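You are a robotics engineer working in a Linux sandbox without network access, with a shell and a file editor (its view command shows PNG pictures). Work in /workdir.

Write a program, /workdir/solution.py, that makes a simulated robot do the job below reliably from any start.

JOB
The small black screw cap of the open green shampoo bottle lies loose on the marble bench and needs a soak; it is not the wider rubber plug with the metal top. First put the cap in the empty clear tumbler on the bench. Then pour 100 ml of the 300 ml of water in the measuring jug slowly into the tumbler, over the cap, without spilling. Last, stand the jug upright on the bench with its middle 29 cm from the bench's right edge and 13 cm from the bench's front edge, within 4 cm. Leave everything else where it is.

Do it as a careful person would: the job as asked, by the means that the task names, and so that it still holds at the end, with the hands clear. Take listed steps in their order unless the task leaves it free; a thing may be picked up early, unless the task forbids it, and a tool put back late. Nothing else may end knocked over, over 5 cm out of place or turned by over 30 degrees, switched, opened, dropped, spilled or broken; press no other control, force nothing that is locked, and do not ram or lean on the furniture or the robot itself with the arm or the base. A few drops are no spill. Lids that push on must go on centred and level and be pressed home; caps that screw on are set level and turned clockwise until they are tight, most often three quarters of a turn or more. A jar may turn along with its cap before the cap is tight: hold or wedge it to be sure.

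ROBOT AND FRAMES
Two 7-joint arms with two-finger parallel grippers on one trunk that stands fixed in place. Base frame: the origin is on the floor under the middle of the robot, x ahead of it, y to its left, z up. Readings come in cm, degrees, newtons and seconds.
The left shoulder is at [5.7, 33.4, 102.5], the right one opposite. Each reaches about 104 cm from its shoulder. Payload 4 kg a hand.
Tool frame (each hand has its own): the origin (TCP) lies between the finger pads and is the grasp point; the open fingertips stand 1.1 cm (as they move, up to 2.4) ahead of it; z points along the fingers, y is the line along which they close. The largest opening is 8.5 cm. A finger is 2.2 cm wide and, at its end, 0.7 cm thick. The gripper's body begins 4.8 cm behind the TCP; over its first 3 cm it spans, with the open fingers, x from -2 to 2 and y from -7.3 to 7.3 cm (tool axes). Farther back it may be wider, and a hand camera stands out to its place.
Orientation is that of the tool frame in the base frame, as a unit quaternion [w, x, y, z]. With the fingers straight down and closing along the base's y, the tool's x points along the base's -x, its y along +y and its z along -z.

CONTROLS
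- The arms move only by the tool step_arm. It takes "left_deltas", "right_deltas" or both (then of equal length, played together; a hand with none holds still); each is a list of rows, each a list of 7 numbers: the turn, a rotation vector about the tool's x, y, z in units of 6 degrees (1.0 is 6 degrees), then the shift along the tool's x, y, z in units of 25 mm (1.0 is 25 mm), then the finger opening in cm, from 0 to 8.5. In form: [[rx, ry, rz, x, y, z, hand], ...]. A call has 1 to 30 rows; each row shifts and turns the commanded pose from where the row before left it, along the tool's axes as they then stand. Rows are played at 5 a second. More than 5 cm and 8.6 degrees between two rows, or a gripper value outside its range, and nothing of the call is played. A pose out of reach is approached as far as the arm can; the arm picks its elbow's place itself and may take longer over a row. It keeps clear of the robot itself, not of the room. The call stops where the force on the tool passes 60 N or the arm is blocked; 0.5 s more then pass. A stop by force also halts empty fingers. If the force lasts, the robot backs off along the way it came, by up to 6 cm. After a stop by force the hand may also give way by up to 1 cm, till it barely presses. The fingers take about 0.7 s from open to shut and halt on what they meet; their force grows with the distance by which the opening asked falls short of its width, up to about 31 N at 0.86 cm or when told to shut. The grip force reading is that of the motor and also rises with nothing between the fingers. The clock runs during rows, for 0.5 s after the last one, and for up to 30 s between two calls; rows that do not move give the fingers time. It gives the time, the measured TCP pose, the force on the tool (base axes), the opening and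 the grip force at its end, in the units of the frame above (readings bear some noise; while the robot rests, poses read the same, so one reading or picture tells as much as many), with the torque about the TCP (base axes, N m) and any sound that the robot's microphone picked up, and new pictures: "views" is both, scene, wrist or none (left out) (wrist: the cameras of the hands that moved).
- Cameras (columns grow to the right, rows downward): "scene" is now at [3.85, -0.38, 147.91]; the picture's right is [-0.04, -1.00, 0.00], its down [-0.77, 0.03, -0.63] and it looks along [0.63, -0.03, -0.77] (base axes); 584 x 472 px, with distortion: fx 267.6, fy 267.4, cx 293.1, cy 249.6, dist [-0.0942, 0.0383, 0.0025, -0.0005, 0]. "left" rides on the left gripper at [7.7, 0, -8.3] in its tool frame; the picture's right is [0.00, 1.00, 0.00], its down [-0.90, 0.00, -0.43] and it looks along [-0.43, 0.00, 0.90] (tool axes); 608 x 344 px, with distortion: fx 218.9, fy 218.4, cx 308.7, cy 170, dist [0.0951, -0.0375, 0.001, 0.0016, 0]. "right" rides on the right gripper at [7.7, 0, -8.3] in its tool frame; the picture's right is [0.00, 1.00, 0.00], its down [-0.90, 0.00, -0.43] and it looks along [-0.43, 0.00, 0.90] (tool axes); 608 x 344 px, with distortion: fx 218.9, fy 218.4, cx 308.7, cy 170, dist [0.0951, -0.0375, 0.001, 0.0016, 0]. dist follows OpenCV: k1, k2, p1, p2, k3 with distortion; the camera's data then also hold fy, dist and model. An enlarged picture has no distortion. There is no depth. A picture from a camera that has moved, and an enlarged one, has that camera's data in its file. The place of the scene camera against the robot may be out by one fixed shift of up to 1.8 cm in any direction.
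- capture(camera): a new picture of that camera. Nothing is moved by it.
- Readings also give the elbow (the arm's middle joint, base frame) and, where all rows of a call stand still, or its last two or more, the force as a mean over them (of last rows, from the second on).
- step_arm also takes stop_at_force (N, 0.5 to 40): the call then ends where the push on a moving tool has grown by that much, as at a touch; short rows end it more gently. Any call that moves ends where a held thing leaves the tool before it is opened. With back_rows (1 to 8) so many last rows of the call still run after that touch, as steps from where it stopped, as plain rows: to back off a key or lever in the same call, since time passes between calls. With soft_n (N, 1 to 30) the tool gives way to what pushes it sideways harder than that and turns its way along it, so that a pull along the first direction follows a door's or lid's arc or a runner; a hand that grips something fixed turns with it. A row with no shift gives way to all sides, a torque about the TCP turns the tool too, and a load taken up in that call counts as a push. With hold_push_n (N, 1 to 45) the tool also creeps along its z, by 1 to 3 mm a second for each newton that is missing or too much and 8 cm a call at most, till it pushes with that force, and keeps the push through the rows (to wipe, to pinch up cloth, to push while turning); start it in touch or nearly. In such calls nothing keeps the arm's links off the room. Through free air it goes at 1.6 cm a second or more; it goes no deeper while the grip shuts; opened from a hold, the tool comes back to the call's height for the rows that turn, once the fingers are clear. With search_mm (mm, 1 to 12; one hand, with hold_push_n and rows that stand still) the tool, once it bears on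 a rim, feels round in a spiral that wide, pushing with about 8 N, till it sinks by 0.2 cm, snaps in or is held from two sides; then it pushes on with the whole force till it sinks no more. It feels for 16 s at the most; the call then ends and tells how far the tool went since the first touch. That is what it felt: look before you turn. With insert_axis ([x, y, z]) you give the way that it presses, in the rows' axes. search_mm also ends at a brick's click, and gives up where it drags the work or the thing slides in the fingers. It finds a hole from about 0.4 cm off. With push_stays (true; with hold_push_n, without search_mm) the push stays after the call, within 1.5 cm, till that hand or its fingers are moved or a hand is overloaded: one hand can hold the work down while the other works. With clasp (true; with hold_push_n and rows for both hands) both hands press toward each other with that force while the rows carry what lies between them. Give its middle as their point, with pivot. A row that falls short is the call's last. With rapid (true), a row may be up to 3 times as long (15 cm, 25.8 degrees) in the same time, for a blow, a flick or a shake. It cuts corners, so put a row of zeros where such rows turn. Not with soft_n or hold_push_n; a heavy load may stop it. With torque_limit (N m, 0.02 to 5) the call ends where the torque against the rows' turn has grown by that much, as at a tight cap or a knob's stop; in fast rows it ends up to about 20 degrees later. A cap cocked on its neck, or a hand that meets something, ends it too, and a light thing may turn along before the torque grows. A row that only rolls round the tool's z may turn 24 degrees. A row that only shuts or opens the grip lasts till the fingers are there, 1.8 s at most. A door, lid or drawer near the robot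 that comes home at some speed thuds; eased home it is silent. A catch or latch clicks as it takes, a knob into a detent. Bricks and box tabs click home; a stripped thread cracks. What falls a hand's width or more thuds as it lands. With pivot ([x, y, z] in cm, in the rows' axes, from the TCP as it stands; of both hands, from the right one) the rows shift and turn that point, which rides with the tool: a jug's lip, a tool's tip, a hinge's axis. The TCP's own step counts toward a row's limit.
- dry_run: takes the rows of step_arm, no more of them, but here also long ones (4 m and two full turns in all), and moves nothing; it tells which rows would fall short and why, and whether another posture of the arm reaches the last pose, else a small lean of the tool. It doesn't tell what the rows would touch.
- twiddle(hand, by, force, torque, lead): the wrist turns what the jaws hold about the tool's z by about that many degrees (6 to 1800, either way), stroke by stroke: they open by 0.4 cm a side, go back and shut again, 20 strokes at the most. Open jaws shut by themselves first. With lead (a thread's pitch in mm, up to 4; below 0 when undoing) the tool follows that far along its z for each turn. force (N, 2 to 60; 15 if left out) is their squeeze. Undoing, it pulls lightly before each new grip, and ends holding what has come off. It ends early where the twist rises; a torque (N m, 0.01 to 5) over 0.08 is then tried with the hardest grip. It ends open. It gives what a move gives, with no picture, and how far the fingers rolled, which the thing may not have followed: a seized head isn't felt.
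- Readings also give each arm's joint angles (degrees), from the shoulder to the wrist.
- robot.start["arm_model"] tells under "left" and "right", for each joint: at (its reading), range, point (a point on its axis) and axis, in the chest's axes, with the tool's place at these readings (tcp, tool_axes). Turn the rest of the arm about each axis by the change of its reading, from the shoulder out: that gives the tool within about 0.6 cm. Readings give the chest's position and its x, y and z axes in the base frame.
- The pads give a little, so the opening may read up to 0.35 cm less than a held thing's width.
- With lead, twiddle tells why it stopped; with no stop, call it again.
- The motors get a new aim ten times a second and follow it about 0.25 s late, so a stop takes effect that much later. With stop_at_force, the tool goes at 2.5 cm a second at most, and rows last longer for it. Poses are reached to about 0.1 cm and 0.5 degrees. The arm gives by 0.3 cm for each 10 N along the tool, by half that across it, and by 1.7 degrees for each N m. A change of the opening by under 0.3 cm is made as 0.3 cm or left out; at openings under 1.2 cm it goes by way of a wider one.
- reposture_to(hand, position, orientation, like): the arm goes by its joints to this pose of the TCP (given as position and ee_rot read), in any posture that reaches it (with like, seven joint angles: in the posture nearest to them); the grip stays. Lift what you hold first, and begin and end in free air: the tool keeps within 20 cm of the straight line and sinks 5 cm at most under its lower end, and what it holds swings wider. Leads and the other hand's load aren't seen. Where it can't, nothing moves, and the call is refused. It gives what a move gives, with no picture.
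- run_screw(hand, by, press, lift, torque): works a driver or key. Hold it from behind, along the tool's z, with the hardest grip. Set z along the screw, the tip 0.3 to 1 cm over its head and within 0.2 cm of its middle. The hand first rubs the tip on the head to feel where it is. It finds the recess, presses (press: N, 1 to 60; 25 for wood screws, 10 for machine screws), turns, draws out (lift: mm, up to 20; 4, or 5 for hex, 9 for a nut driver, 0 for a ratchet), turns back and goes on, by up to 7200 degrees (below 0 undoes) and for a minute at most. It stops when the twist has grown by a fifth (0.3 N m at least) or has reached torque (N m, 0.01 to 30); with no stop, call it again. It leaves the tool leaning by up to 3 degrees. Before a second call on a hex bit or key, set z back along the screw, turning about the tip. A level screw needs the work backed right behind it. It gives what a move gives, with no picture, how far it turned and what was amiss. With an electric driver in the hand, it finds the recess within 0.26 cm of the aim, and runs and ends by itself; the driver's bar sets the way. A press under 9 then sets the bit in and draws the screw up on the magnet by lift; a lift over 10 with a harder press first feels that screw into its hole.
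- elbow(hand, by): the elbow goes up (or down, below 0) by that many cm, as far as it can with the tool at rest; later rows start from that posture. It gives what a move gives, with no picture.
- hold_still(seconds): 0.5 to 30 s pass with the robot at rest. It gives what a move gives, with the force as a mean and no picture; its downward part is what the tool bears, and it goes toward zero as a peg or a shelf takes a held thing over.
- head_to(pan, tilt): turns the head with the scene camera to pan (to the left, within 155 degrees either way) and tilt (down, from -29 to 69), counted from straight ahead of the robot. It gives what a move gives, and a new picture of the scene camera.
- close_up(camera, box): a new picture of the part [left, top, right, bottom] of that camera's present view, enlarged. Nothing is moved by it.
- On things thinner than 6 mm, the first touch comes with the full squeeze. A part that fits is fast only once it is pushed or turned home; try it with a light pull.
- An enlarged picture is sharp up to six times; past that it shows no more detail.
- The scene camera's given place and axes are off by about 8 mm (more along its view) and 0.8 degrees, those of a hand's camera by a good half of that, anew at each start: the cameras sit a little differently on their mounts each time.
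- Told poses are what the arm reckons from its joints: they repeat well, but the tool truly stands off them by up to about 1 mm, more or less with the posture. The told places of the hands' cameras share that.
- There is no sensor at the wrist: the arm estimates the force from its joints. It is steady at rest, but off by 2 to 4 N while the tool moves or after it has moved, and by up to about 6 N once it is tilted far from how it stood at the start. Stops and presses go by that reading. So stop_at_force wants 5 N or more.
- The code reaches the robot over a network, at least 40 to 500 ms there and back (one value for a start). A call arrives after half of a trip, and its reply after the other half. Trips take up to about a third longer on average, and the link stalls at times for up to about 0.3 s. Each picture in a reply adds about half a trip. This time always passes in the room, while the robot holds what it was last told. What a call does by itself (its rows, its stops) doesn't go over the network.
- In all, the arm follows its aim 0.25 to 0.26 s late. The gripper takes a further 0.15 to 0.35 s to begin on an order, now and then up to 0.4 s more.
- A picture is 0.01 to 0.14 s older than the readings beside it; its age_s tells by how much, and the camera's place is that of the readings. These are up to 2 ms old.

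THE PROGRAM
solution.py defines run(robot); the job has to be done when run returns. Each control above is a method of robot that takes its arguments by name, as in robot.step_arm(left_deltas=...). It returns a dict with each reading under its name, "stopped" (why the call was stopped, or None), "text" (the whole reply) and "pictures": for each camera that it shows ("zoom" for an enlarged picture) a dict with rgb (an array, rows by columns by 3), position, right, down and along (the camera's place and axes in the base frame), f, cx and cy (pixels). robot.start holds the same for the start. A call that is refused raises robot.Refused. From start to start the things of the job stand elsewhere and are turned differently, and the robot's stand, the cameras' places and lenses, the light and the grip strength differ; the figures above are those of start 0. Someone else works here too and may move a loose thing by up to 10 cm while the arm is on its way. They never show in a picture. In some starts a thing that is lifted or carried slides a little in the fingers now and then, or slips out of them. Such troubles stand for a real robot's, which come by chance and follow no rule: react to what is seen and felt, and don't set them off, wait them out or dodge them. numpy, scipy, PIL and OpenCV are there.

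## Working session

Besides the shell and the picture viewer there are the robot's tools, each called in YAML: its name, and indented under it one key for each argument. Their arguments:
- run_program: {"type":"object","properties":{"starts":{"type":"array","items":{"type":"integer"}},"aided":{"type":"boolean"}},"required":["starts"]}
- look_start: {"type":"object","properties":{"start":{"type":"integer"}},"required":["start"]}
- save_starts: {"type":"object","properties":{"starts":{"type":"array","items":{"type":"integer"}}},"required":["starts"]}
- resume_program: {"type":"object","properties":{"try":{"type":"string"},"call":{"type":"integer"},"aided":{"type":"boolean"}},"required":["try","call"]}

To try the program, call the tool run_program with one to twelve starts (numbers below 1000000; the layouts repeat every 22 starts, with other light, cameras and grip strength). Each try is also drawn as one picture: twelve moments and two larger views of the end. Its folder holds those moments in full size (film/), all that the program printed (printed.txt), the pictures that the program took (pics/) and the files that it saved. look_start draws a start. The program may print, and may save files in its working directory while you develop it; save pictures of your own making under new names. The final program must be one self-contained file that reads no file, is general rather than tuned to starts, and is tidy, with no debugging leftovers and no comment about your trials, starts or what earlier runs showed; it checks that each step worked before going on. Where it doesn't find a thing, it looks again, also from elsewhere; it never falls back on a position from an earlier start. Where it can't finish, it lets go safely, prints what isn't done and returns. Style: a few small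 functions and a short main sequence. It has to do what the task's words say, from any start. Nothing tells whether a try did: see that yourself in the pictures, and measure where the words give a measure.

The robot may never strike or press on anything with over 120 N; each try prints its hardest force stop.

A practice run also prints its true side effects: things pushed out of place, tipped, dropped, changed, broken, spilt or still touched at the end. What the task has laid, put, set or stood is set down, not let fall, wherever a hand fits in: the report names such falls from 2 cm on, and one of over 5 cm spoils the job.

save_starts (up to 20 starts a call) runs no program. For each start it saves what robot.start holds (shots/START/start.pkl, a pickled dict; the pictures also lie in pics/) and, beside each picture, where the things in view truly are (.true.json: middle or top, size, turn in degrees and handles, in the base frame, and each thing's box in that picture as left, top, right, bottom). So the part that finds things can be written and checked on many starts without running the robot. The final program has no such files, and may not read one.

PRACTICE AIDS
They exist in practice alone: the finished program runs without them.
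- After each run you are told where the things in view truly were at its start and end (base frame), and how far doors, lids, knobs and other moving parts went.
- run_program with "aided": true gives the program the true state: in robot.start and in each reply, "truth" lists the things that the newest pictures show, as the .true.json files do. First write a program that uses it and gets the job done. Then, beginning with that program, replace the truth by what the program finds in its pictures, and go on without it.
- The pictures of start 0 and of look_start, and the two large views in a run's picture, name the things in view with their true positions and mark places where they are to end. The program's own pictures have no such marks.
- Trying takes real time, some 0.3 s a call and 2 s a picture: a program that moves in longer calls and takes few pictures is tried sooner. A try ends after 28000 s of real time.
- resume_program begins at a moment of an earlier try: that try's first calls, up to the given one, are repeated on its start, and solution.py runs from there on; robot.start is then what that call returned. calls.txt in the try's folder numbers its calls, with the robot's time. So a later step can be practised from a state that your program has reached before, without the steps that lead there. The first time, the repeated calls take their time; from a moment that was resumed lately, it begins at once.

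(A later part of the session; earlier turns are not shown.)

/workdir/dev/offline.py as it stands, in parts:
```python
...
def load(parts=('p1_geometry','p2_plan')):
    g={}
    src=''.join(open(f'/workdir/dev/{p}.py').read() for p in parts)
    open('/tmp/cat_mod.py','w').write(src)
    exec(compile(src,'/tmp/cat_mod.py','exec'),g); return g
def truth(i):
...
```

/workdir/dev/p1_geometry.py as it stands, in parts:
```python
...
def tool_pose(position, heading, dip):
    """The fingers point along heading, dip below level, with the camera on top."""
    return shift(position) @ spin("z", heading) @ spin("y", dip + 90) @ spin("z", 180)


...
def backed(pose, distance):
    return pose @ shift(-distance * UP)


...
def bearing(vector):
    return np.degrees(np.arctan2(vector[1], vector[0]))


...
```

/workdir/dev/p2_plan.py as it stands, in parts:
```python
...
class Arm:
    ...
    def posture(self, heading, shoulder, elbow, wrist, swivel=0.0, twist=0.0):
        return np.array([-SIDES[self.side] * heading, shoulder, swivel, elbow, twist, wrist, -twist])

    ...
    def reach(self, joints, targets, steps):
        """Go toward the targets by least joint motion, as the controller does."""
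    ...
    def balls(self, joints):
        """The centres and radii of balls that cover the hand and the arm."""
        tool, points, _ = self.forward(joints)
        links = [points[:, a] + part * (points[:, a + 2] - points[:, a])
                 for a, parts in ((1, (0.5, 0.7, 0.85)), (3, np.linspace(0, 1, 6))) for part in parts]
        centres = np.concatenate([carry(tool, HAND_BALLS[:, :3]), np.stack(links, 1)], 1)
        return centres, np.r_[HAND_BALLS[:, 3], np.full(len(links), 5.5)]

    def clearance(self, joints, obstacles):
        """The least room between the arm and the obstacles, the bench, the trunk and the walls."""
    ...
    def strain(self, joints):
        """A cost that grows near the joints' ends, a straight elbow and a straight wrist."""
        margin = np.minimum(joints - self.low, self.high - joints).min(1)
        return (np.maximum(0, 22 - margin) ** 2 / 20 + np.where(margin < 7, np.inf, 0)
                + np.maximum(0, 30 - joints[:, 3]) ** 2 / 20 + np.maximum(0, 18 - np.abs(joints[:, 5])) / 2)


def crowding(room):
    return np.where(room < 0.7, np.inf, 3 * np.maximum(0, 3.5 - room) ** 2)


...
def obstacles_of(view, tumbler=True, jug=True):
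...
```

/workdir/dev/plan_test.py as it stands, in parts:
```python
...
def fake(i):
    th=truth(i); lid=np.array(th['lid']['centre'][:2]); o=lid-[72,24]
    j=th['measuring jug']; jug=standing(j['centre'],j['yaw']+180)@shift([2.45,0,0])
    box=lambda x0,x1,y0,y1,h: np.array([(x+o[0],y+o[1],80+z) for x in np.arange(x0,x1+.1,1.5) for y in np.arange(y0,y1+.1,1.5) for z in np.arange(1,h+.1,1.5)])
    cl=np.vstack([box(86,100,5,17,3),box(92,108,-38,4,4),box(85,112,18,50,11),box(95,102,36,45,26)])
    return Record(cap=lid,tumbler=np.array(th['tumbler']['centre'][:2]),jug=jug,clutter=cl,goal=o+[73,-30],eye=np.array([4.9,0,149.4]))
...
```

```bash
cd /workdir; ls; ls dev runs; cat dev/p1_geometry.py
```

```text
dev
pics
runs
shots
solution.py
start0
dev:
__pycache__
kin.py
lib0.py
mos.py
offline.py
p1_geometry.py
p2_plan.py
plan_test.py

runs:
002_start1
004_start0
005_start10
006_start0
007_start0
008_start9
009_start9
010_start9
011_start14
"""Put the shampoo cap in the tumbler, pour 100 ml over it, stand the jug at its place.

Lengths are in cm and angles in degrees. A pose is a 4 x 4 matrix in the base frame.
"""
from itertools import product
from types import SimpleNamespace as Record

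import cv2
import numpy as np
from scipy import ndimage, optimize
from scipy.spatial import cKDTree
from scipy.spatial.transform import Rotation

# The job.
WANTED_ML = 100.0
FROM_RIGHT, FROM_FRONT = 29.0, 13.0

# The things. The jug's frame has its origin under its axis and x toward the spout.
BENCH_Z = 80.0
CAP_R, CAP_H = 1.05, 1.6
TUMBLER_R, TUMBLER_H = 3.85, 9.1
JUG_R, JUG_FOOT_R, JUG_H = 5.62, 4.8, 14.4
JUG_MIDDLE = np.array([-1.2, 0.0, 0.0])
LIP = np.array([5.85, 0.0, 14.5])
BAR = np.array([-10.1, 0.0, 10.4])

# Balls (x, y, z, radius) that cover a hand, in its tool frame.
FINGER_BALLS = [(0, y, z, 1.2) for y in (-2.2, 2.2) for z in (1.2, -0.8)]
HAND_BALLS = np.array(
    FINGER_BALLS
    + [(0, side * y, z, 2.1) for side in (-1, 1) for y, z in ((3.1, -3.6), (4.9, -7.2))]
    + [(0, 0, z, 4.2) for z in (-9, -13, -17, -21, -26)]
    + [(-3.9, 0, -10.8, 3.0), (8.3, 0, -10.4, 2.4), (5.8, -2.6, -15.6, 3.0), (5.8, 2.6, -15.6, 3.0)])
SIDES = {"left": 1, "right": -1}
UP = np.array([0.0, 0.0, 1.0])


class Trouble(Exception):
    """A step did not work out."""


# ---------------------------------------------------------------- geometry

def shift(offset):
    pose = np.eye(4)
    pose[:len(offset), 3] = offset
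    return pose


def spin(axis, angle):
    pose = np.eye(4)
    pose[:3, :3] = Rotation.from_euler(axis, angle, degrees=True).as_matrix()
    return pose


def tool_pose(position, heading, dip):
    """The fingers point along heading, dip below level, with the camera on top."""
    return shift(position) @ spin("z", heading) @ spin("y", dip + 90) @ spin("z", 180)


def standing(place, heading=0.0):
    return shift([place[0], place[1], BENCH_Z]) @ spin("z", heading)


def raised(pose, height):
    return shift(height * UP) @ pose


def backed(pose, distance):
    return pose @ shift(-distance * UP)


def carry(pose, points):
    """Points given in the frame of each pose, in the base frame."""
    return np.asarray(points) @ np.swapaxes(pose[..., :3, :3], -1, -2) + pose[..., None, :3, 3]


def bearing(vector):
    return np.degrees(np.arctan2(vector[1], vector[0]))


def ring(radius, height, count=72):
    angles = np.linspace(0, 2 * np.pi, count, endpoint=False)
    return np.column_stack([radius * np.cos(angles), radius * np.sin(angles), np.full(count, height)])


def turn_between(first, second):
    """The rotation vector, in the first pose's axes, that leads to the second."""
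    relative = np.swapaxes(first[..., :3, :3], -1, -2) @ second[..., :3, :3]
    return Rotation.from_matrix(relative).as_rotvec(degrees=True)


def blend(first, second, part):
    pose = first + part * (second - first)
    turn = Rotation.from_rotvec(part * turn_between(first, second), degrees=True)
    pose[..., :3, :3] = first[..., :3, :3] @ turn.as_matrix()
    return pose


def gap(first, second):
    return np.linalg.norm(first[..., :3, 3] - second[..., :3, 3], axis=-1)


def jug_shell(count=12):
    """Points on the jug's foot, wall and handle, in its frame."""
    wall = [ring(np.interp(z, (0, JUG_H), (JUG_FOOT_R, JUG_R)), z, count) for z in np.linspace(0, JUG_H, 6)]
    handle = [(BAR[0] - 0.5, 0, z) for z in (4, 7, 10, 13)] + [(-8, 0, 13.6)]
    return np.vstack([*wall, ring(2.0, 0, 4), handle])


def tumbler_shell(place):
    return carry(standing(place), np.vstack([ring(TUMBLER_R, z, 24) for z in np.linspace(1, TUMBLER_H, 7)]))


def lip_pose(tumbler, heading, tilt):
    """The jug's pose on its way from upright beside the tumbler to pouring into it."""
    tilts = (0, 30, 45, 55, 62, 70, 80)
    ahead = np.interp(tilt, tilts, (-7.0, -2.6, -0.6, 0.8, 0.8, 0.8, 0.8))
    height = np.interp(tilt, tilts, (17.5, 15.2, 13.8, 13.0, 12.2, 11.5, 11.0))
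    return standing(tumbler, heading) @ shift([ahead, 0, height]) @ spin("y", tilt) @ shift(-LIP)
```

```bash
cd /workdir; cat dev/p2_plan.py; cat dev/plan_test.py; cat dev/offline.py
```

```text
# ---------------------------------------------------------------- planning

class Arm:
    """The kinematics of one arm, for many postures at once."""

    def __init__(self, start, side):
        model = start["arm_model"][side]
        axes, origin = np.array(start["chest axes"]), np.array(start["chest position"])
        self.side = side
        self.reference = np.array(model["at"])
        self.low, self.high = np.array(model["range"]).T
        self.points = model["point"] @ axes + origin
        self.axes = model["axis"] @ axes
        self.tool = shift(model["tcp"] @ axes + origin)
        self.tool[:3, :3] = Rotation.from_matrix((model["tool_axes"] @ axes).T).as_matrix()
        self.shoulder = self.points[1]
        self.parked = self.posture(40 * SIDES[side], 5, 82, 93)

    def posture(self, heading, shoulder, elbow, wrist, swivel=0.0, twist=0.0):
        return np.array([-SIDES[self.side] * heading, shoulder, swivel, elbow, twist, wrist, -twist])

    def forward(self, joints):
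        """The tool poses, and a point on each joint with its axis."""
        frame, points, axes = np.tile(np.eye(4), (len(joints), 1, 1)), [], []
        for point, axis, angles in zip(self.points, self.axes, (joints - self.reference).T):
            rotation = frame[:, :3, :3]
            points.append(rotation @ point + frame[:, :3, 3])
            axes.append(rotation @ axis)
            rotation[:] = rotation @ Rotation.from_rotvec(np.outer(angles, axis), degrees=True).as_matrix()
            frame[:, :3, 3] = points[-1] - rotation @ point
        return frame @ self.tool, np.stack(points, 1), np.stack(axes, 1)

    def reach(self, joints, targets, steps):
        """Go toward the targets by least joint motion, as the controller does."""
        for _ in range(steps):
            tool, points, axes = self.forward(joints)
            turn = tool[:, :3, :3] @ np.radians(turn_between(tool, targets))[..., None]
            error = np.hstack([targets[:, :3, 3] - tool[:, :3, 3], 30 * turn[..., 0]])
            jacobian = np.concatenate([np.cross(axes, tool[:, None, :3, 3] - points), 30 * axes], 2)
            normal = np.swapaxes(jacobian, 1, 2) @ jacobian + 4 * np.eye(6)
            step = np.degrees(jacobian @ np.linalg.solve(normal, error[..., None]))[..., 0]
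            joints = joints + step / np.maximum(1, np.abs(step).max(1, keepdims=True) / 20)
        return joints, np.linalg.norm(error, axis=1)

    def balls(self, joints):
        """The centres and radii of balls that cover the hand and the arm."""
        tool, points, _ = self.forward(joints)
        links = [points[:, a] + part * (points[:, a + 2] - points[:, a])
                 for a, parts in ((1, (0.5, 0.7, 0.85)), (3, np.linspace(0, 1, 6))) for part in parts]
        centres = np.concatenate([carry(tool, HAND_BALLS[:, :3]), np.stack(links, 1)], 1)
        return centres, np.r_[HAND_BALLS[:, 3], np.full(len(links), 5.5)]

    def clearance(self, joints, obstacles):
        """The least room between the arm and the obstacles, the bench, the trunk and the walls."""
        centres, radii = self.balls(joints)
        x, y, z = np.moveaxis(centres, -1, 0)
        inward = -SIDES[self.side] * y
        rooms = [obstacles.query(centres, distance_upper_bound=12)[0],
                 np.where(radii > 1.5, z - BENCH_Z, np.inf),
                 74 - np.abs(y),
                 np.maximum(x - 14, -inward - 14),
                 np.maximum(x - 42, 24 - inward)]
        return (np.min(rooms, 0) - radii).min(1)

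    def strain(self, joints):
        """A cost that grows near the joints' ends, a straight elbow and a straight wrist."""
        margin = np.minimum(joints - self.low, self.high - joints).min(1)
        return (np.maximum(0, 22 - margin) ** 2 / 20 + np.where(margin < 7, np.inf, 0)
                + np.maximum(0, 30 - joints[:, 3]) ** 2 / 20 + np.maximum(0, 18 - np.abs(joints[:, 5])) / 2)


def crowding(room):
    return np.where(room < 0.7, np.inf, 3 * np.maximum(0, 3.5 - room) ** 2)


def begin(arm, options, obstacles, wrist):
    """Plans that start at each option's pose, in postures that the arm can swing to from rest."""
    plans = []
    for option, swivel in product(options, (-35, 0, 35)):
        heading = bearing(backed(option["pose"], 31)[:3, 3] - arm.shoulder)
        askew = (bearing(option["pose"][:3, 2]) - heading + 180) % 360 - 180
        twist = 0 if wrist > 0 else np.clip(askew, -70, 70)
        seed = arm.posture(heading, 40, 80, wrist, swivel, twist)
        plans.append(Record(**{"cost": 0.0, **option}, arm=arm, joints=seed))
    targets = np.array([plan.pose for plan in plans])
    joints, error = arm.reach(np.array([plan.joints for plan in plans]), targets, 30)
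    room = np.min([arm.clearance(joints + part * (arm.parked - joints), obstacles)
                   for part in np.linspace(0, 0.9, 10)], 0)
    for plan, posture, cost in zip(plans, joints, crowding(room) + np.where(error > 0.1, np.inf, 0)):
        plan.joints = plan.first = posture
        plan.cost += cost + 0.01 * np.abs(posture - arm.parked).sum()
    return [plan for plan in plans if np.isfinite(plan.cost)]


def extend(plans, route, obstacles, options=({},), load_obstacles=None, keep=40):
    """Continue each plan by each option along route(plan), and return the cheapest that work."""
    plans = [Record(**{**vars(plan), **option, "cost": plan.cost + option.get("cost", 0)})
             for plan in sorted(plans, key=lambda plan: plan.cost)[:keep] for option in options]
    if not plans:
        return []
    arm, joints = plans[0].arm, np.array([plan.joints for plan in plans])
    stations = np.array([[plan.pose, *route(plan)] for plan in plans]).swapaxes(0, 1)
    worst, travel = np.zeros(len(plans)), np.zeros(len(plans))
    for first, second in zip(stations, stations[1:]):
        count = int(max(gap(first, second).max() / 3, np.abs(turn_between(first, second)).max() / 9)) + 1
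        for part in np.arange(1, count + 1) / count:
            live = np.isfinite(worst)
            if not live.any():
                return []
            target = blend(first[live], second[live], part)
            reached, error = arm.reach(joints[live], target, 3)
            room = arm.clearance(reached, obstacles)
            if load_obstacles:
                load = target @ np.linalg.inv([plan.grip for plan in plans])[live]
                room = np.minimum(room, load_obstacles.query(
                    carry(load, jug_shell()), distance_upper_bound=6)[0].min(1) - 0.3)
            cost = arm.strain(reached) + crowding(room) + np.where(error > 0.3, np.inf, 0)
            worst[live] = np.maximum(worst[live], cost)
            travel[live] += np.abs(reached - joints[live]).sum(1)
            joints[live] = reached
    for plan, posture, pose, cost in zip(plans, joints, stations[-1], worst + 0.01 * travel):
        plan.joints, plan.pose, plan.cost = posture, pose, plan.cost + cost
    return [plan for plan in plans if np.isfinite(plan.cost)]


def cheapest(plans):
    return min(plans, key=lambda plan: plan.cost, default=None)


def obstacles_of(view, tumbler=True, jug=True):
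    clouds = [view.clutter]
    if tumbler:
        clouds.append(tumbler_shell(view.tumbler))
    if jug:
        clouds.append(carry(view.jug, jug_shell(24)))
    return cKDTree(np.vstack(clouds))


def cap_pose(place, heading, dip, roll):
    """The fingertips take the cap by its upper half."""
    return backed(tool_pose([*place, BENCH_Z + 1.55], heading, dip) @ spin("z", roll), 1.7)


def drop_pose(tumbler, heading, dip):
    """The fingers are as deep in the tumbler as their links allow."""
    return backed(tool_pose([*tumbler, BENCH_Z + TUMBLER_H + 0.75], heading, dip), -2.0)


def level(pose, height):
    return raised(pose, BENCH_Z + height - pose[2, 3])


def plan_cap(arm, view):
    everything, beside = obstacles_of(view), obstacles_of(view, tumbler=False)
    options = []
    for turn, dip, roll in product((-50, -25, 0, 25, 50), (86, 78, 70, 60), (-60, -30, 0, 30, 60, 90)):
        style = (bearing(view.cap - arm.shoulder[:2]) + turn, dip, roll)
        grasp = cap_pose(view.cap, *style)
        if abs(grasp[2, 1]) < 0.2:
            options.append(dict(pose=level(grasp, 22), grasp=grasp, style=style,
                                cost=30 * abs(grasp[2, 1]) + (90 - dip) / 8))
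    plans = extend(begin(arm, options, everything, 70), lambda plan: [plan.grasp], everything, keep=400)
    options = [dict(drop=(bearing(view.tumbler - arm.shoulder[:2]) + turn, dip), cost=(90 - dip) / 4)
               for turn, dip in product((-50, -25, 0, 25, 50), (86, 78, 70, 62))]
    plans = extend(plans, lambda plan: [level(plan.grasp, 17), level(drop_pose(view.tumbler, *plan.drop), 17)],
                   everything, options, keep=12)
    return cheapest(extend(plans, lambda plan: [drop_pose(view.tumbler, *plan.drop)], beside))


def plan_grasps(arm, view, slants):
    """Ways to put one finger through the handle, from either side."""
    options = []
    for hand, dip, slant in product((-1, 1), (3, 14, 25), slants):
        grip = tool_pose(BAR, hand * (90 - slant), dip)
        options.append(dict(grip=grip, pose=level(backed(view.jug @ grip, 7), 28),
                            cost=dip / 3 + abs(slant) / 2))
    everything = obstacles_of(view)
    plans = begin(arm, options, everything, -55)
    plans = extend(plans, lambda plan: [backed(view.jug @ plan.grip, 7)], everything, keep=200)
    return extend(plans, lambda plan: [view.jug @ plan.grip], obstacles_of(view, jug=False))


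def crossing(plan, first, second, height):
    """The tool's way when the jug goes from one pose to another with its foot at that height."""
    return [level(first, height) @ plan.grip, level(second, height) @ plan.grip, second @ plan.grip]


def lifts():
    return [dict(lift=height, cost=height / 2) for height in (3, 7.5, 12)]


def hidden(plan, view):
    """A cost for the arm or the tilted jug standing between the head and the tumbler's water."""
    centres, radii = plan.arm.balls(plan.joints[None])
    jug = carry(lip_pose(view.tumbler, plan.heading, 64), jug_shell())
    centres, radii = np.vstack([centres[0], jug]) - view.eye, np.r_[radii, np.zeros(len(jug))]
    sights = carry(standing(view.tumbler), np.vstack([ring(3.4, z, 8) for z in (1.5, 4)])) - view.eye
    sights /= np.linalg.norm(sights, axis=1, keepdims=True)
    room = (np.linalg.norm(np.cross(sights[:, None], centres), axis=2) - radii).min()
    return np.inf if room < 0.8 else 3 * max(0, 3 - room) ** 2


def plan_pours(plans, view, jug):
    others, clutter = obstacles_of(view, jug=False), obstacles_of(view, tumbler=False, jug=False)
    options = [dict(lift, heading=heading) for heading in range(75, 290, 15) for lift in lifts()]
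    plans = extend(plans, lambda plan: crossing(plan, jug, lip_pose(view.tumbler, plan.heading, 0), plan.lift),
                   others, options, others, keep=6)
    for plan in plans:
        plan.upright = plan.joints, plan.pose
    tilted = []
    for tilts in ((30, 45, 55, 64), (76,)):
        plans = extend(plans, lambda plan: [lip_pose(view.tumbler, plan.heading, tilt) @ plan.grip for tilt in tilts],
                       others, load_obstacles=clutter, keep=200)
        for plan in plans:
            plan.cost += hidden(plan, view) / 2
        plans = tilted = [plan for plan in plans if np.isfinite(plan.cost)]
    for plan in tilted:
        plan.joints, plan.pose = plan.upright
    return tilted


def plan_placings(plans, view, places, keep=6):
    """Ways to stand the held jug at one of the places and to draw the hand back."""
    others = obstacles_of(view, jug=False)
    options = [dict(place=place, drop=lift["lift"], cost=lift["cost"]) for place in places for lift in lifts()]
    plans = extend(plans, lambda plan: crossing(plan, plan.pose @ np.linalg.inv(plan.grip), plan.place, plan.drop),
                   others, options, others, keep)
    return extend(plans, lambda plan: [backed(plan.pose, 7), level(backed(plan.pose, 7), 28)], others, keep=400)


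def goal_poses(view):
    return [standing(view.goal, heading) @ shift(-JUG_MIDDLE) for heading in range(0, 360, 20)]


def plan_job(arms, view, poured):
    """The best way to do all that is left for the jug with a single grasp."""
    best = []
    for arm in arms:
        plans = plan_grasps(arm, view, (0,))
        plans = plans if poured else plan_pours(plans, view, view.jug)
        best += plan_placings(plans, view, goal_poses(view))
    return cheapest(best)


import sys; sys.path.insert(0,'/workdir/dev')
from offline import *
globals().update(load()); np.set_printoptions(precision=0,suppress=True,linewidth=150)
def fake(i):
    th=truth(i); lid=np.array(th['lid']['centre'][:2]); o=lid-[72,24]
    j=th['measuring jug']; jug=standing(j['centre'],j['yaw']+180)@shift([2.45,0,0])
    box=lambda x0,x1,y0,y1,h: np.array([(x+o[0],y+o[1],80+z) for x in np.arange(x0,x1+.1,1.5) for y in np.arange(y0,y1+.1,1.5) for z in np.arange(1,h+.1,1.5)])
    cl=np.vstack([box(86,100,5,17,3),box(92,108,-38,4,4),box(85,112,18,50,11),box(95,102,36,45,26)])
    return Record(cap=lid,tumbler=np.array(th['tumbler']['centre'][:2]),jug=jug,clutter=cl,goal=o+[73,-30],eye=np.array([4.9,0,149.4]))
if __name__=='__main__':
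  for i in range(22):
    st=pickle.load(open(f'/workdir/shots/{i}/start.pkl','rb')); arms=[Arm(st,s) for s in SIDES]; v=fake(i)
    t=time.time(); c=plan_cap(arms[0],v); t1=time.time()
    print(i,'cap',c and (round(c.cost,1),np.array(c.style),np.array(c.drop)),f'{t1-t:.1f}s',end=' | yaw %d '%bearing(-v.jug[:2,0]))
    for a in arms:
        g=plan_grasps(a,v,(0,)); p=plan_pours(g,v,v.jug); pl=plan_placings(p,v,goal_poses(v)); b=cheapest(pl)
        print(a.side,len(g),len(p),len(pl),b and (round(b.cost,1),int(bearing(b.grip[:2,2])),round(float(np.degrees(np.arcsin(-b.grip[2,2])))),b.heading,b.lift,b.drop),end=' ')
    print(f'{time.time()-t1:.1f}s')
import pickle, json, time, sys
def load(parts=('p1_geometry','p2_plan')):
    g={}
    src=''.join(open(f'/workdir/dev/{p}.py').read() for p in parts)
    open('/tmp/cat_mod.py','w').write(src)
    exec(compile(src,'/tmp/cat_mod.py','exec'),g); return g
def truth(i):
    th={}
    for j in (i%22,i%22+22):
        try:
            for c in ['scene','left','right']:
                for t in json.load(open(f'/workdir/shots/{j}/pics/000_{c}.true.json'))['things']: th.setdefault(t['name'],t)
        except FileNotFoundError: pass
    return th
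```

```bash
cd /workdir; cat dev/lib0.py; cat solution.py; cat dev/mos.py
```

```text
import numpy as np, cv2, pickle, time
from scipy.spatial.transform import Rotation as Rot
np.set_printoptions(precision=2, suppress=True, linewidth=160)
UP=np.array([0,0,1.])
def unit(v): v=np.asarray(v,float); return v/np.linalg.norm(v)
def heading(a): return np.array([np.cos(np.radians(a)),np.sin(np.radians(a)),0])
def rot(axis,deg): return Rot.from_rotvec(unit(axis)*np.radians(deg)).as_matrix()
def tool(az,dip,flip=False):
    """fingers point along heading az, dip degrees under level; camera under/behind unless flip"""
    z=heading(az)*np.cos(np.radians(dip))-UP*np.sin(np.radians(dip))
    y=heading(az+90)*(-1 if flip else 1)
    return np.column_stack([np.cross(y,z),y,z])
class Bot:
    def __init__(s,robot):
        s.r=robot; s.last=dict(robot.start); s.open={h:min(8.5,s.last[h+'_opening']) for h in('left','right')}; s.n=0; s.log=[]
    def upd(s,r):
        s.last.update(r); return r
    def pose(s,h):
        w,x,y,z=s.last[h+'_ee_rot']
        return np.array(s.last[h+'_position'],float),Rot.from_quat([x,y,z,w]).as_matrix()
    def rows(s,h,way,opening,v=3.5,w=7):
        p,R=s.pose(h); rows=[]
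        for q,Q in way:
            q=np.array(q,float); rv=Rot.from_matrix(R.T@Q).as_rotvec()
            n=max(1,int(np.ceil(max(np.linalg.norm(q-p)/v,np.degrees(np.linalg.norm(rv))/w))))
            d=(q-p)/n; S=Rot.from_rotvec(rv/n).as_matrix()
            for i in range(n):
                rows.append([*(np.degrees(rv)/n/6),*(R.T@d/2.5),opening]); R=R@S
            p=q
        return [[float(a) for a in r] for r in rows]
    def move(s,h,way,opening=None,v=3.5,w=7,**kw):
        if opening is not None: s.open[h]=opening
        rows=s.rows(h,way,s.open[h],v,w)
        for i in range(0,len(rows),30):
            r=s.upd(s.r.step_arm(**{h+'_deltas':rows[i:i+30]},**kw))
            if r['stopped']: print('STOP',r['stopped']); break
        p,R=s.pose(h)
        print('move',h,'t',r['time_s'],'p',p,'err',p-way[-1][0],'rot',np.degrees(Rot.from_matrix(R.T@way[-1][1]).as_rotvec()),'F',r[h+'_ft_force'],'T',r[h+'_ft_torque'],'open',r[h+'_opening'],r[h+'_grip_force'],'q',r[h+'_joint angles'])
        return r
    def grip(s,h,o,n=1):
        s.open[h]=o
        r=s.upd(s.r.step_arm(**{h+'_deltas':[[0,0,0,0,0,0,o]]*n}))
        print('grip',h,o,r[h+'_opening'],r[h+'_grip_force'],'F',r[h+'_ft_force'],'T',r[h+'_ft_torque'],r['stopped']); return r
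    def keep(s,name,r,cam):
        pic=r['pictures'][cam]; s.n+=1
        st={k:v for k,v in s.last.items() if k not in('pictures','arm_model')}
        pickle.dump(dict(pic=pic,state=st,truth=r.get('truth')),open(f'{name}.pkl','wb'))
        cv2.imwrite(f'{name}.png',pic['rgb'][...,::-1]); return pic
    def cap(s,cam,name):
        return s.keep(name,s.r.capture(camera=cam),cam)
    def zoom(s,cam,box,name):
        return s.keep(name,s.r.close_up(camera=cam,box=[int(round(b)) for b in box]),'zoom')
    def zoom_at(s,cam,pic,P,size,name):
        u,v=project(pic,P); h=pic['f']*size/2/np.linalg.norm(np.array(P)-pic['position'])
        H,W=pic['rgb'].shape[:2]
        a=W/H
        return s.zoom(cam,[max(0,u-h*a),max(0,v-h),min(W,u+h*a),min(H,v+h)],name)
def project(pic,P):
    d=np.asarray(P,float)-pic['position']; z=d@pic['along']; x=d@pic['right']/z; y=d@pic['down']/z
    if 'dist' in pic and pic['dist'] is not None:
        k1,k2,p1,p2,k3=pic['dist']; r2=x*x+y*y; g=1+k1*r2+k2*r2*r2+k3*r2**3
        x,y=x*g+2*p1*x*y+p2*(r2+2*x*x),y*g+p1*(r2+2*y*y)+2*p2*x*y
    return np.stack([pic['cx']+pic['f']*x,pic['cy']+pic.get('fy',pic['f'])*y],-1)
def thing(r,name):
    t=r['truth']; t=t['things'] if isinstance(t,dict) else t
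    for x in t:
        if x['name']==name: return x
def T(az,dip): return tool(az,dip,True)
from kin import Arm
def dense(way,v=3.,w=6):
    out=[way[0]]
    for (p,R),(q,Q) in zip(way,way[1:]):
        p=np.array(p,float);q=np.array(q,float); rv=Rot.from_matrix(R.T@Q).as_rotvec()
        n=max(1,int(np.ceil(max(np.linalg.norm(q-p)/v,np.degrees(np.linalg.norm(rv))/w))))
        out+=[(p+(q-p)*k/n,R@Rot.from_rotvec(rv*k/n).as_matrix()) for k in range(1,n+1)]
    return out
def posture(b,h,way):
    a=Arm(b.r.start,h); q=a.solve(np.array(way[0][0],float),way[0][1],200)
    Q,E=a.follow(q,dense(way)); m=a.margin(Q).min((0,2)); el=np.min([a.fk(x)[2][:,3,2] for x in Q],0)
    sc=np.minimum(m,25)+np.minimum(el,125)-.03*abs(q-b.last[h+'_joint angles']).sum(1)-100*(E.max(0)>.2)-.02*abs(np.diff(Q,axis=0)).sum((0,2))
    i=sc.argmax(); print('posture',q[i],'margin',m[i],'elbow',el[i],'err',E[:,i].max(),'end',Q[-1,i]); return q[i]
def repost(b,h,way):
    q=posture(b,h,way); x,y,z,w=Rot.from_matrix(way[0][1]).as_quat()
    r=b.upd(b.r.reposture_to(hand=h,position=[float(v) for v in way[0][0]],orientation=[float(v) for v in (w,x,y,z)],like=[float(v) for v in q]))
    print('reposture',r['time_s'],r[h+'_position'],r[h+'_joint angles'],r['stopped'])
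def jugaxis(r):
    t=thing(r,'measuring jug'); c=np.array(t['centre']); c[2]=80; return c-2.45*heading(t['yaw']),t['yaw']
import sys; sys.path.insert(0,'/workdir/dev')
from lib0 import *
def J(r,n='measuring jug'):
    t=thing(r,n); return t and {k:v for k,v in t.items() if k not in('name','size','handles','foot_top_z')}
def run(robot):
    b=Bot(robot); st=robot.start
    b.upd(robot.head_to(pan=5,tilt=42))
    b.move('right',[([40,-35,115],b.pose('right')[1])]); r=robot.capture(camera='scene'); ps=r['pictures']['scene']
    jug,yaw=jugaxis(r); tum=np.array(thing(r,'tumbler')['centre']); tum[2]=80; lid=np.array(thing(r,'lid')['centre']); lid[2]=80
    b.zoom_at('scene',ps,jug+[0,0,7],22,'jug0'); b.zoom_at('scene',ps,tum+[0,0,4],22,'tum0')
    R=T(-15,70)
    repost(b,'left',[(lid+[0,0,18],R),(lid+[0,0,3],R),(tum+[0,0,15],R),(tum+[0,0,8],R)])
    g=lid+[0,0,1.5]-R[:,2]*1.8
    b.move('left',[(g+[0,0,5],R),(g,R)],opening=3.6,v=2); b.grip('left',0)
    b.move('left',[(g+[0,0,14],R),(tum+[0,0,15],R),(tum+[0,0,8.3],R)],v=2); b.grip('left',2.6,3)
    b.move('left',[(tum+[0,0,22],R)],v=2)
    h='left'; s=-1
    R=T(yaw+90*s,5); g=jug+heading(yaw)*10.1+[0,0,10.4]
    pre=g-R[:,2]*8
    A=-10
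    def pour(t,lift=0):
        M=rot(heading(A),t); sp=heading(A-90)
        return tum+[0,0,12.2+lift]-sp*1.0+M@(-sp*15.95+[0,0,-4.1]), M@T(A,5)
    repost(b,h,[(pre+[0,0,18],R),(pre,R),(g,R),(g+[0,0,10],R),pour(0,14),pour(70)])
    b.move(h,[(pre,R)],opening=3.6)
    b.move(h,[(g,R)],v=1.5)
    r=b.grip(h,0); print(J(robot.capture(camera='scene')))
    b.move(h,[(g+[0,0,12],R)],v=.8)
    b.move(h,[pour(0,14)],v=1.2,w=3)
    Ro=T(35,0); o=(tum+[0,0,4]-heading(35)*22,Ro)
    repost(b,'right',[(o[0]+[-8,-8,12],Ro),o]); b.move('right',[o])
    b.move(h,[pour(20,10),pour(40,4),pour(58)],v=1.2,w=3)
    r=robot.capture(camera='scene'); ps=r['pictures']['scene']; print(J(r),J(r,'tumbler'))
    pl=b.cap('right','r'); b.cap('left','l')
    k=0
    for t in [60,61,62,62.5,63,63.5,64,64.5,65,65.5,66,66.5,67,67.5,68,68.5,69]:
        b.move(h,[pour(t)],w=.5)
        for j in range(3 if t>62 else 1):
            r=robot.close_up(camera='right',box=[180,40,430,230]); b.keep(f'a{k:02d}',r,'zoom'); print(k,t,J(r),J(r,'lid')); k+=1
            r=b.upd(robot.hold_still(seconds=.5))
        if t%2==0: b.zoom_at('scene',ps,tum+[0,0,6],22,f's{t}')
    b.move(h,[pour(54),pour(40,4),pour(20,10),pour(0,14)],v=1.2,w=3)
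    b.move(h,[(g+[0,0,12],R)],v=1.2,w=3)
    b.move(h,[(g,R)],v=.8,stop_at_force=10); b.grip(h,3.6,3); b.move(h,[(pre,R),(pre+[-10,30,20],R)],v=2.5)
    b.zoom_at('right',pl,tum+[0,0,4.5],12,'end');b.zoom_at('scene',ps,jug+[0,0,7],22,'jug1'); b.zoom_at('scene',ps,tum+[0,0,4],22,'tum1')
import sys, cv2, numpy as np
def mosaic(ims,cols,out='/tmp/m.png',w=None):
    if w: ims=[cv2.resize(i,(w,int(i.shape[0]*w/i.shape[1])),interpolation=cv2.INTER_AREA if w<i.shape[1] else cv2.INTER_CUBIC) for i in ims]
    rows=[ims[i:i+cols] for i in range(0,len(ims),cols)]
    W=max(sum(i.shape[1] for i in r) for r in rows); out_=[]
    for r in rows:
        H=max(i.shape[0] for i in r); c=np.zeros((H,W,3),np.uint8); x=0
        for i in r: c[:i.shape[0],x:x+i.shape[1]]=i; x+=i.shape[1]
        out_.append(c)
    cv2.imwrite(out,np.vstack(out_))
if __name__=='__main__':
    cols=int(sys.argv[1]); w=int(sys.argv[2]); ims=[]
    for f in sys.argv[3:]:
        i=cv2.imread(f); cv2.putText(i,f.split('/')[-1][:-4],(4,14),0,.5,(0,0,255),1); ims.append(i)
    mosaic(ims,cols,w=w or None)
```

View /workdir/start0/pics/000_scene.png

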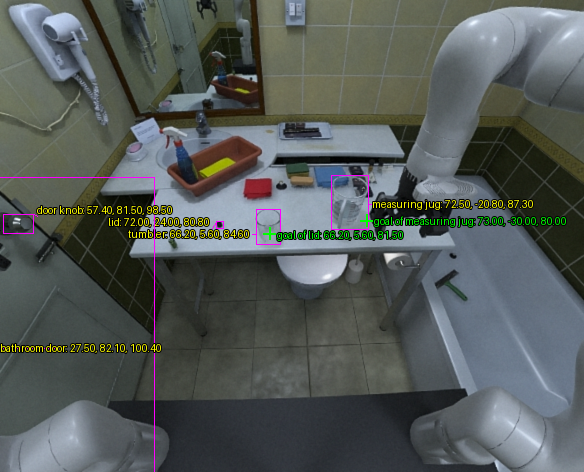

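```bash
cd /workdir; python3 - <<'E'
import sys; sys.path.insert(0,'dev')
from plan_test import *
for i in range(22):
    v=fake(i); th=truth(i)
    print(i,'cap',v.cap,'tum',v.tumbler,'jug',v.jug[:2,3],'yaw',round(bearing(-v.jug[:2,0])),'goal',v.goal,'bottle',[ (k,np.array(t['centre'])) for k,t in th.items() if 'sham' in k][:1])
print({k:(t['centre'],t['size']) for k,t in truth(0).items()})
st=pickle.load(open(f'/workdir/shots/0/start.pkl','rb'))
print(st['arm_model']['left']['range'])
E
```

```text
0 cap [72. 24.] tum [66.  6.] jug [ 75. -22.] yaw 158 goal [ 73. -30.] bottle [('shampoo miniature', array([62., 38., 83.]))]
1 cap [72. 24.] tum [75. 13.] jug [68. -2.] yaw -32 goal [ 73. -30.] bottle [('shampoo miniature', array([65., 31., 83.]))]
2 cap [77. 29.] tum [70. 12.] jug [89. -8.] yaw -94 goal [ 78. -25.] bottle []
3 cap [77. 34.] tum [70.  8.] jug [ 73. -11.] yaw 69 goal [ 78. -20.] bottle []
4 cap [72. 24.] tum [72. 11.] jug [ 66. -11.] yaw 69 goal [ 73. -30.] bottle []
5 cap [72. 34.] tum [69. 18.] jug [78. -5.] yaw -56 goal [ 73. -20.] bottle []
6 cap [72. 24.] tum [66.  3.] jug [ 78. -14.] yaw -120 goal [ 73. -30.] bottle []
7 cap [82. 24.] tum [79. 12.] jug [ 79. -13.] yaw -103 goal [ 83. -30.] bottle []
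8 cap [77. 29.] tum [73.  6.] jug [ 80. -14.] yaw -164 goal [ 78. -25.] bottle []
9 cap [77. 34.] tum [76. 21.] jug [85. -5.] yaw 152 goal [ 78. -20.] bottle []
10 cap [77. 29.] tum [82. 19.] jug [71.  2.] yaw -90 goal [ 78. -25.] bottle []
11 cap [82. 29.] tum [82. 18.] jug [91. -8.] yaw 102 goal [ 83. -25.] bottle []
12 cap [72. 29.] tum [65. 14.] jug [76. -4.] yaw -147 goal [ 73. -25.] bottle []
13 cap [72. 29.] tum [72. 19.] jug [ 75. -12.] yaw 45 goal [ 73. -25.] bottle []
14 cap [77. 34.] tum [80. 23.] jug [ 77. -10.] yaw 75 goal [ 78. -20.] bottle []
15 cap [77. 34.] tum [75. 44.] jug [86. -6.] yaw -161 goal [ 78. -20.] bottle []
16 cap [77. 29.] tum [72. -7.] jug [ 88. -14.] yaw 86 goal [ 78. -25.] bottle []
17 cap [72. 24.] tum [78. 14.] jug [69. -8.] yaw -57 goal [ 73. -30.] bottle []
18 cap [77. 24.] tum [72. 17.] jug [77.  0.] yaw -134 goal [ 78. -30.] bottle []
19 cap [72. 34.] tum [75. 42.] jug [72.  2.] yaw -129 goal [ 73. -20.] bottle []
20 cap [72. 34.] tum [66. 14.] jug [69. -8.] yaw -108 goal [ 73. -20.] bottle []
21 cap [77. 34.] tum [75. 24.] jug [80.  9.] yaw -63 goal [ 78. -20.] bottle []Traceback (most recent call last):
  File "<stdin>", line 6, in <module>
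KeyError: 'centre'
```

```bash
cd /workdir; cat > dev/diag.py <<'E'
import sys; sys.path.insert(0,'/workdir/dev')
from plan_test import *
def why(arm,joints,obst):
    c,r=arm.balls(joints[None]); c=c[0]
    x,y,z=c.T; inward=-SIDES[arm.side]*y
    rooms=np.array([obst.query(c,distance_upper_bound=12)[0],np.where(r>1.5,z-80,np.inf),74-abs(y),np.maximum(x-14,-inward-14),np.maximum(x-42,24-inward)])-r
    k=np.unravel_index(rooms.argmin(),rooms.shape)
    m=np.minimum(joints-arm.low,arm.high-joints)
    return f"room {rooms.min():.1f} kind {k[0]} ball {k[1]} margin {m.min():.0f} j{m.argmin()+1}"
if __name__=='__main__':
  st=pickle.load(open(f'/workdir/shots/0/start.pkl','rb')); print(st['arm_model']['left']['range'])
  for i in (0,16):
    st=pickle.load(open(f'/workdir/shots/{i}/start.pkl','rb')); arms=[Arm(st,s) for s in SIDES]; v=fake(i)
    ob=obstacles_of(v,jug=False)
    for a in arms:
      for hand in(-1,1):
        for dip in (3,25):
          P=v.jug@tool_pose(BAR,hand*90,dip)
          if P[0,2]<-.5: continue
          h=bearing(backed(P,31)[:3,3]-a.shoulder)
          S=np.array([a.posture(h,40,80,-55,sw,tw) for sw in(-60,-30,0,30,60) for tw in(-60,0,60)])
          J,e=a.reach(S,np.tile(P,(len(S),1,1)),60)
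          cost=a.strain(J)+crowding(a.clearance(J,ob))+1000*(e>.1); k=np.argmin(np.nan_to_num(cost,posinf=500)+e)
          print(i,a.side,round(bearing(P[:2,2])),dip,'err',round(e[k],1),J[k],why(a,J[k],ob),round(cost[k],1))
E
python3 dev/diag.py
```

```text
[[-175.0, 175.0], [-126.0, 126.0], [-175.0, 175.0], [2.0, 145.0], [-175.0, 175.0], [-117.0, 117.0], [-175.0, 175.0]]
0 left -112 3 err 1.2 [  18.  100. -122.    4.   35.   90.   98.] room -0.3 kind 0 ball 11 margin 2 j4 inf
0 left -112 25 err 0.5 [  22.   90. -115.   -2.   50.   91.   91.] room 6.3 kind 0 ball 10 margin -4 j4 inf
0 left 68 3 err 15.1 [  61.   89.  -19.   17.  -83. -114.   69.] room -9.0 kind 4 ball 25 margin 3 j6 inf
0 left 68 25 err 13.2 [  54.   85.  101.  -17.  139. -118.   68.] room -5.3 kind 4 ball 24 margin -19 j4 inf
0 right -112 3 err 8.9 [  38.  104.  -24.  -19.  110. -227.  -90.] room 0.2 kind 0 ball 25 margin -110 j6 inf
0 right -112 25 err 6.6 [  31.   83.  -28.   14. -108. -131.   50.] room 4.7 kind 3 ball 17 margin -14 j6 inf
0 right 68 3 err 0.0 [-23.  65. -12.  93.  92. -76. -22.] room 4.1 kind 1 ball 13 margin 41 j6 0.0
0 right 68 25 err 0.0 [ -8.  50.   7.  95.  95. -69. -38.] room 8.4 kind 1 ball 13 margin 48 j6 0.0
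16 left -4 3 err 0.0 [ 36.  74.   5.  60. -43. -47.  26.] room -1.9 kind 0 ball 10 margin 52 j2 inf
16 left -4 25 err 0.0 [ 19.  72. -39.  54. -61. -44.  80.] room 0.9 kind 0 ball 13 margin 52 j4 19.6
16 right -4 3 err 0.0 [ 26.  72. -10.  67. -40. -58.  33.] room -1.9 kind 0 ball 10 margin 54 j2 inf
16 right -4 25 err 0.0 [ 38.  64.  22.  63. -93. -19.  60.] room 0.9 kind 0 ball 13 margin 61 j4 19.6
```

```bash
cd /workdir; ls runs/011_start14 | head -100 | tr '\n' ' '; python3 dev/mos.py 3 584 runs/011_start14/{tum0,s62,s64,s66,s68,tum1}.png
```

```text
a00.pkl a00.png a01.pkl a01.png a02.pkl a02.png a03.pkl a03.png a04.pkl a04.png a05.pkl a05.png a06.pkl a06.png a07.pkl a07.png a08.pkl a08.png a09.pkl a09.png a10.pkl a10.png a11.pkl a11.png a12.pkl a12.png a13.pkl a13.png a14.pkl a14.png a15.pkl a15.png a16.pkl a16.png a17.pkl a17.png a18.pkl a18.png a19.pkl a19.png a20.pkl a20.png a21.pkl a21.png a22.pkl a22.png a23.pkl a23.png a24.pkl a24.png a25.pkl a25.png a26.pkl a26.png a27.pkl a27.png a28.pkl a28.png a29.pkl a29.png a30.pkl a30.png a31.pkl a31.png a32.pkl a32.png a33.pkl a33.png a34.pkl a34.png a35.pkl a35.png a36.pkl a36.png a37.pkl a37.png a38.pkl a38.png a39.pkl a39.png a40.pkl a40.png a41.pkl a41.png a42.pkl a42.png a43.pkl a43.png a44.pkl a44.png calls.txt end.pkl end.png film film.png jug0.pkl jug0.png jug1.pkl jug1.png l.pkl 
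```

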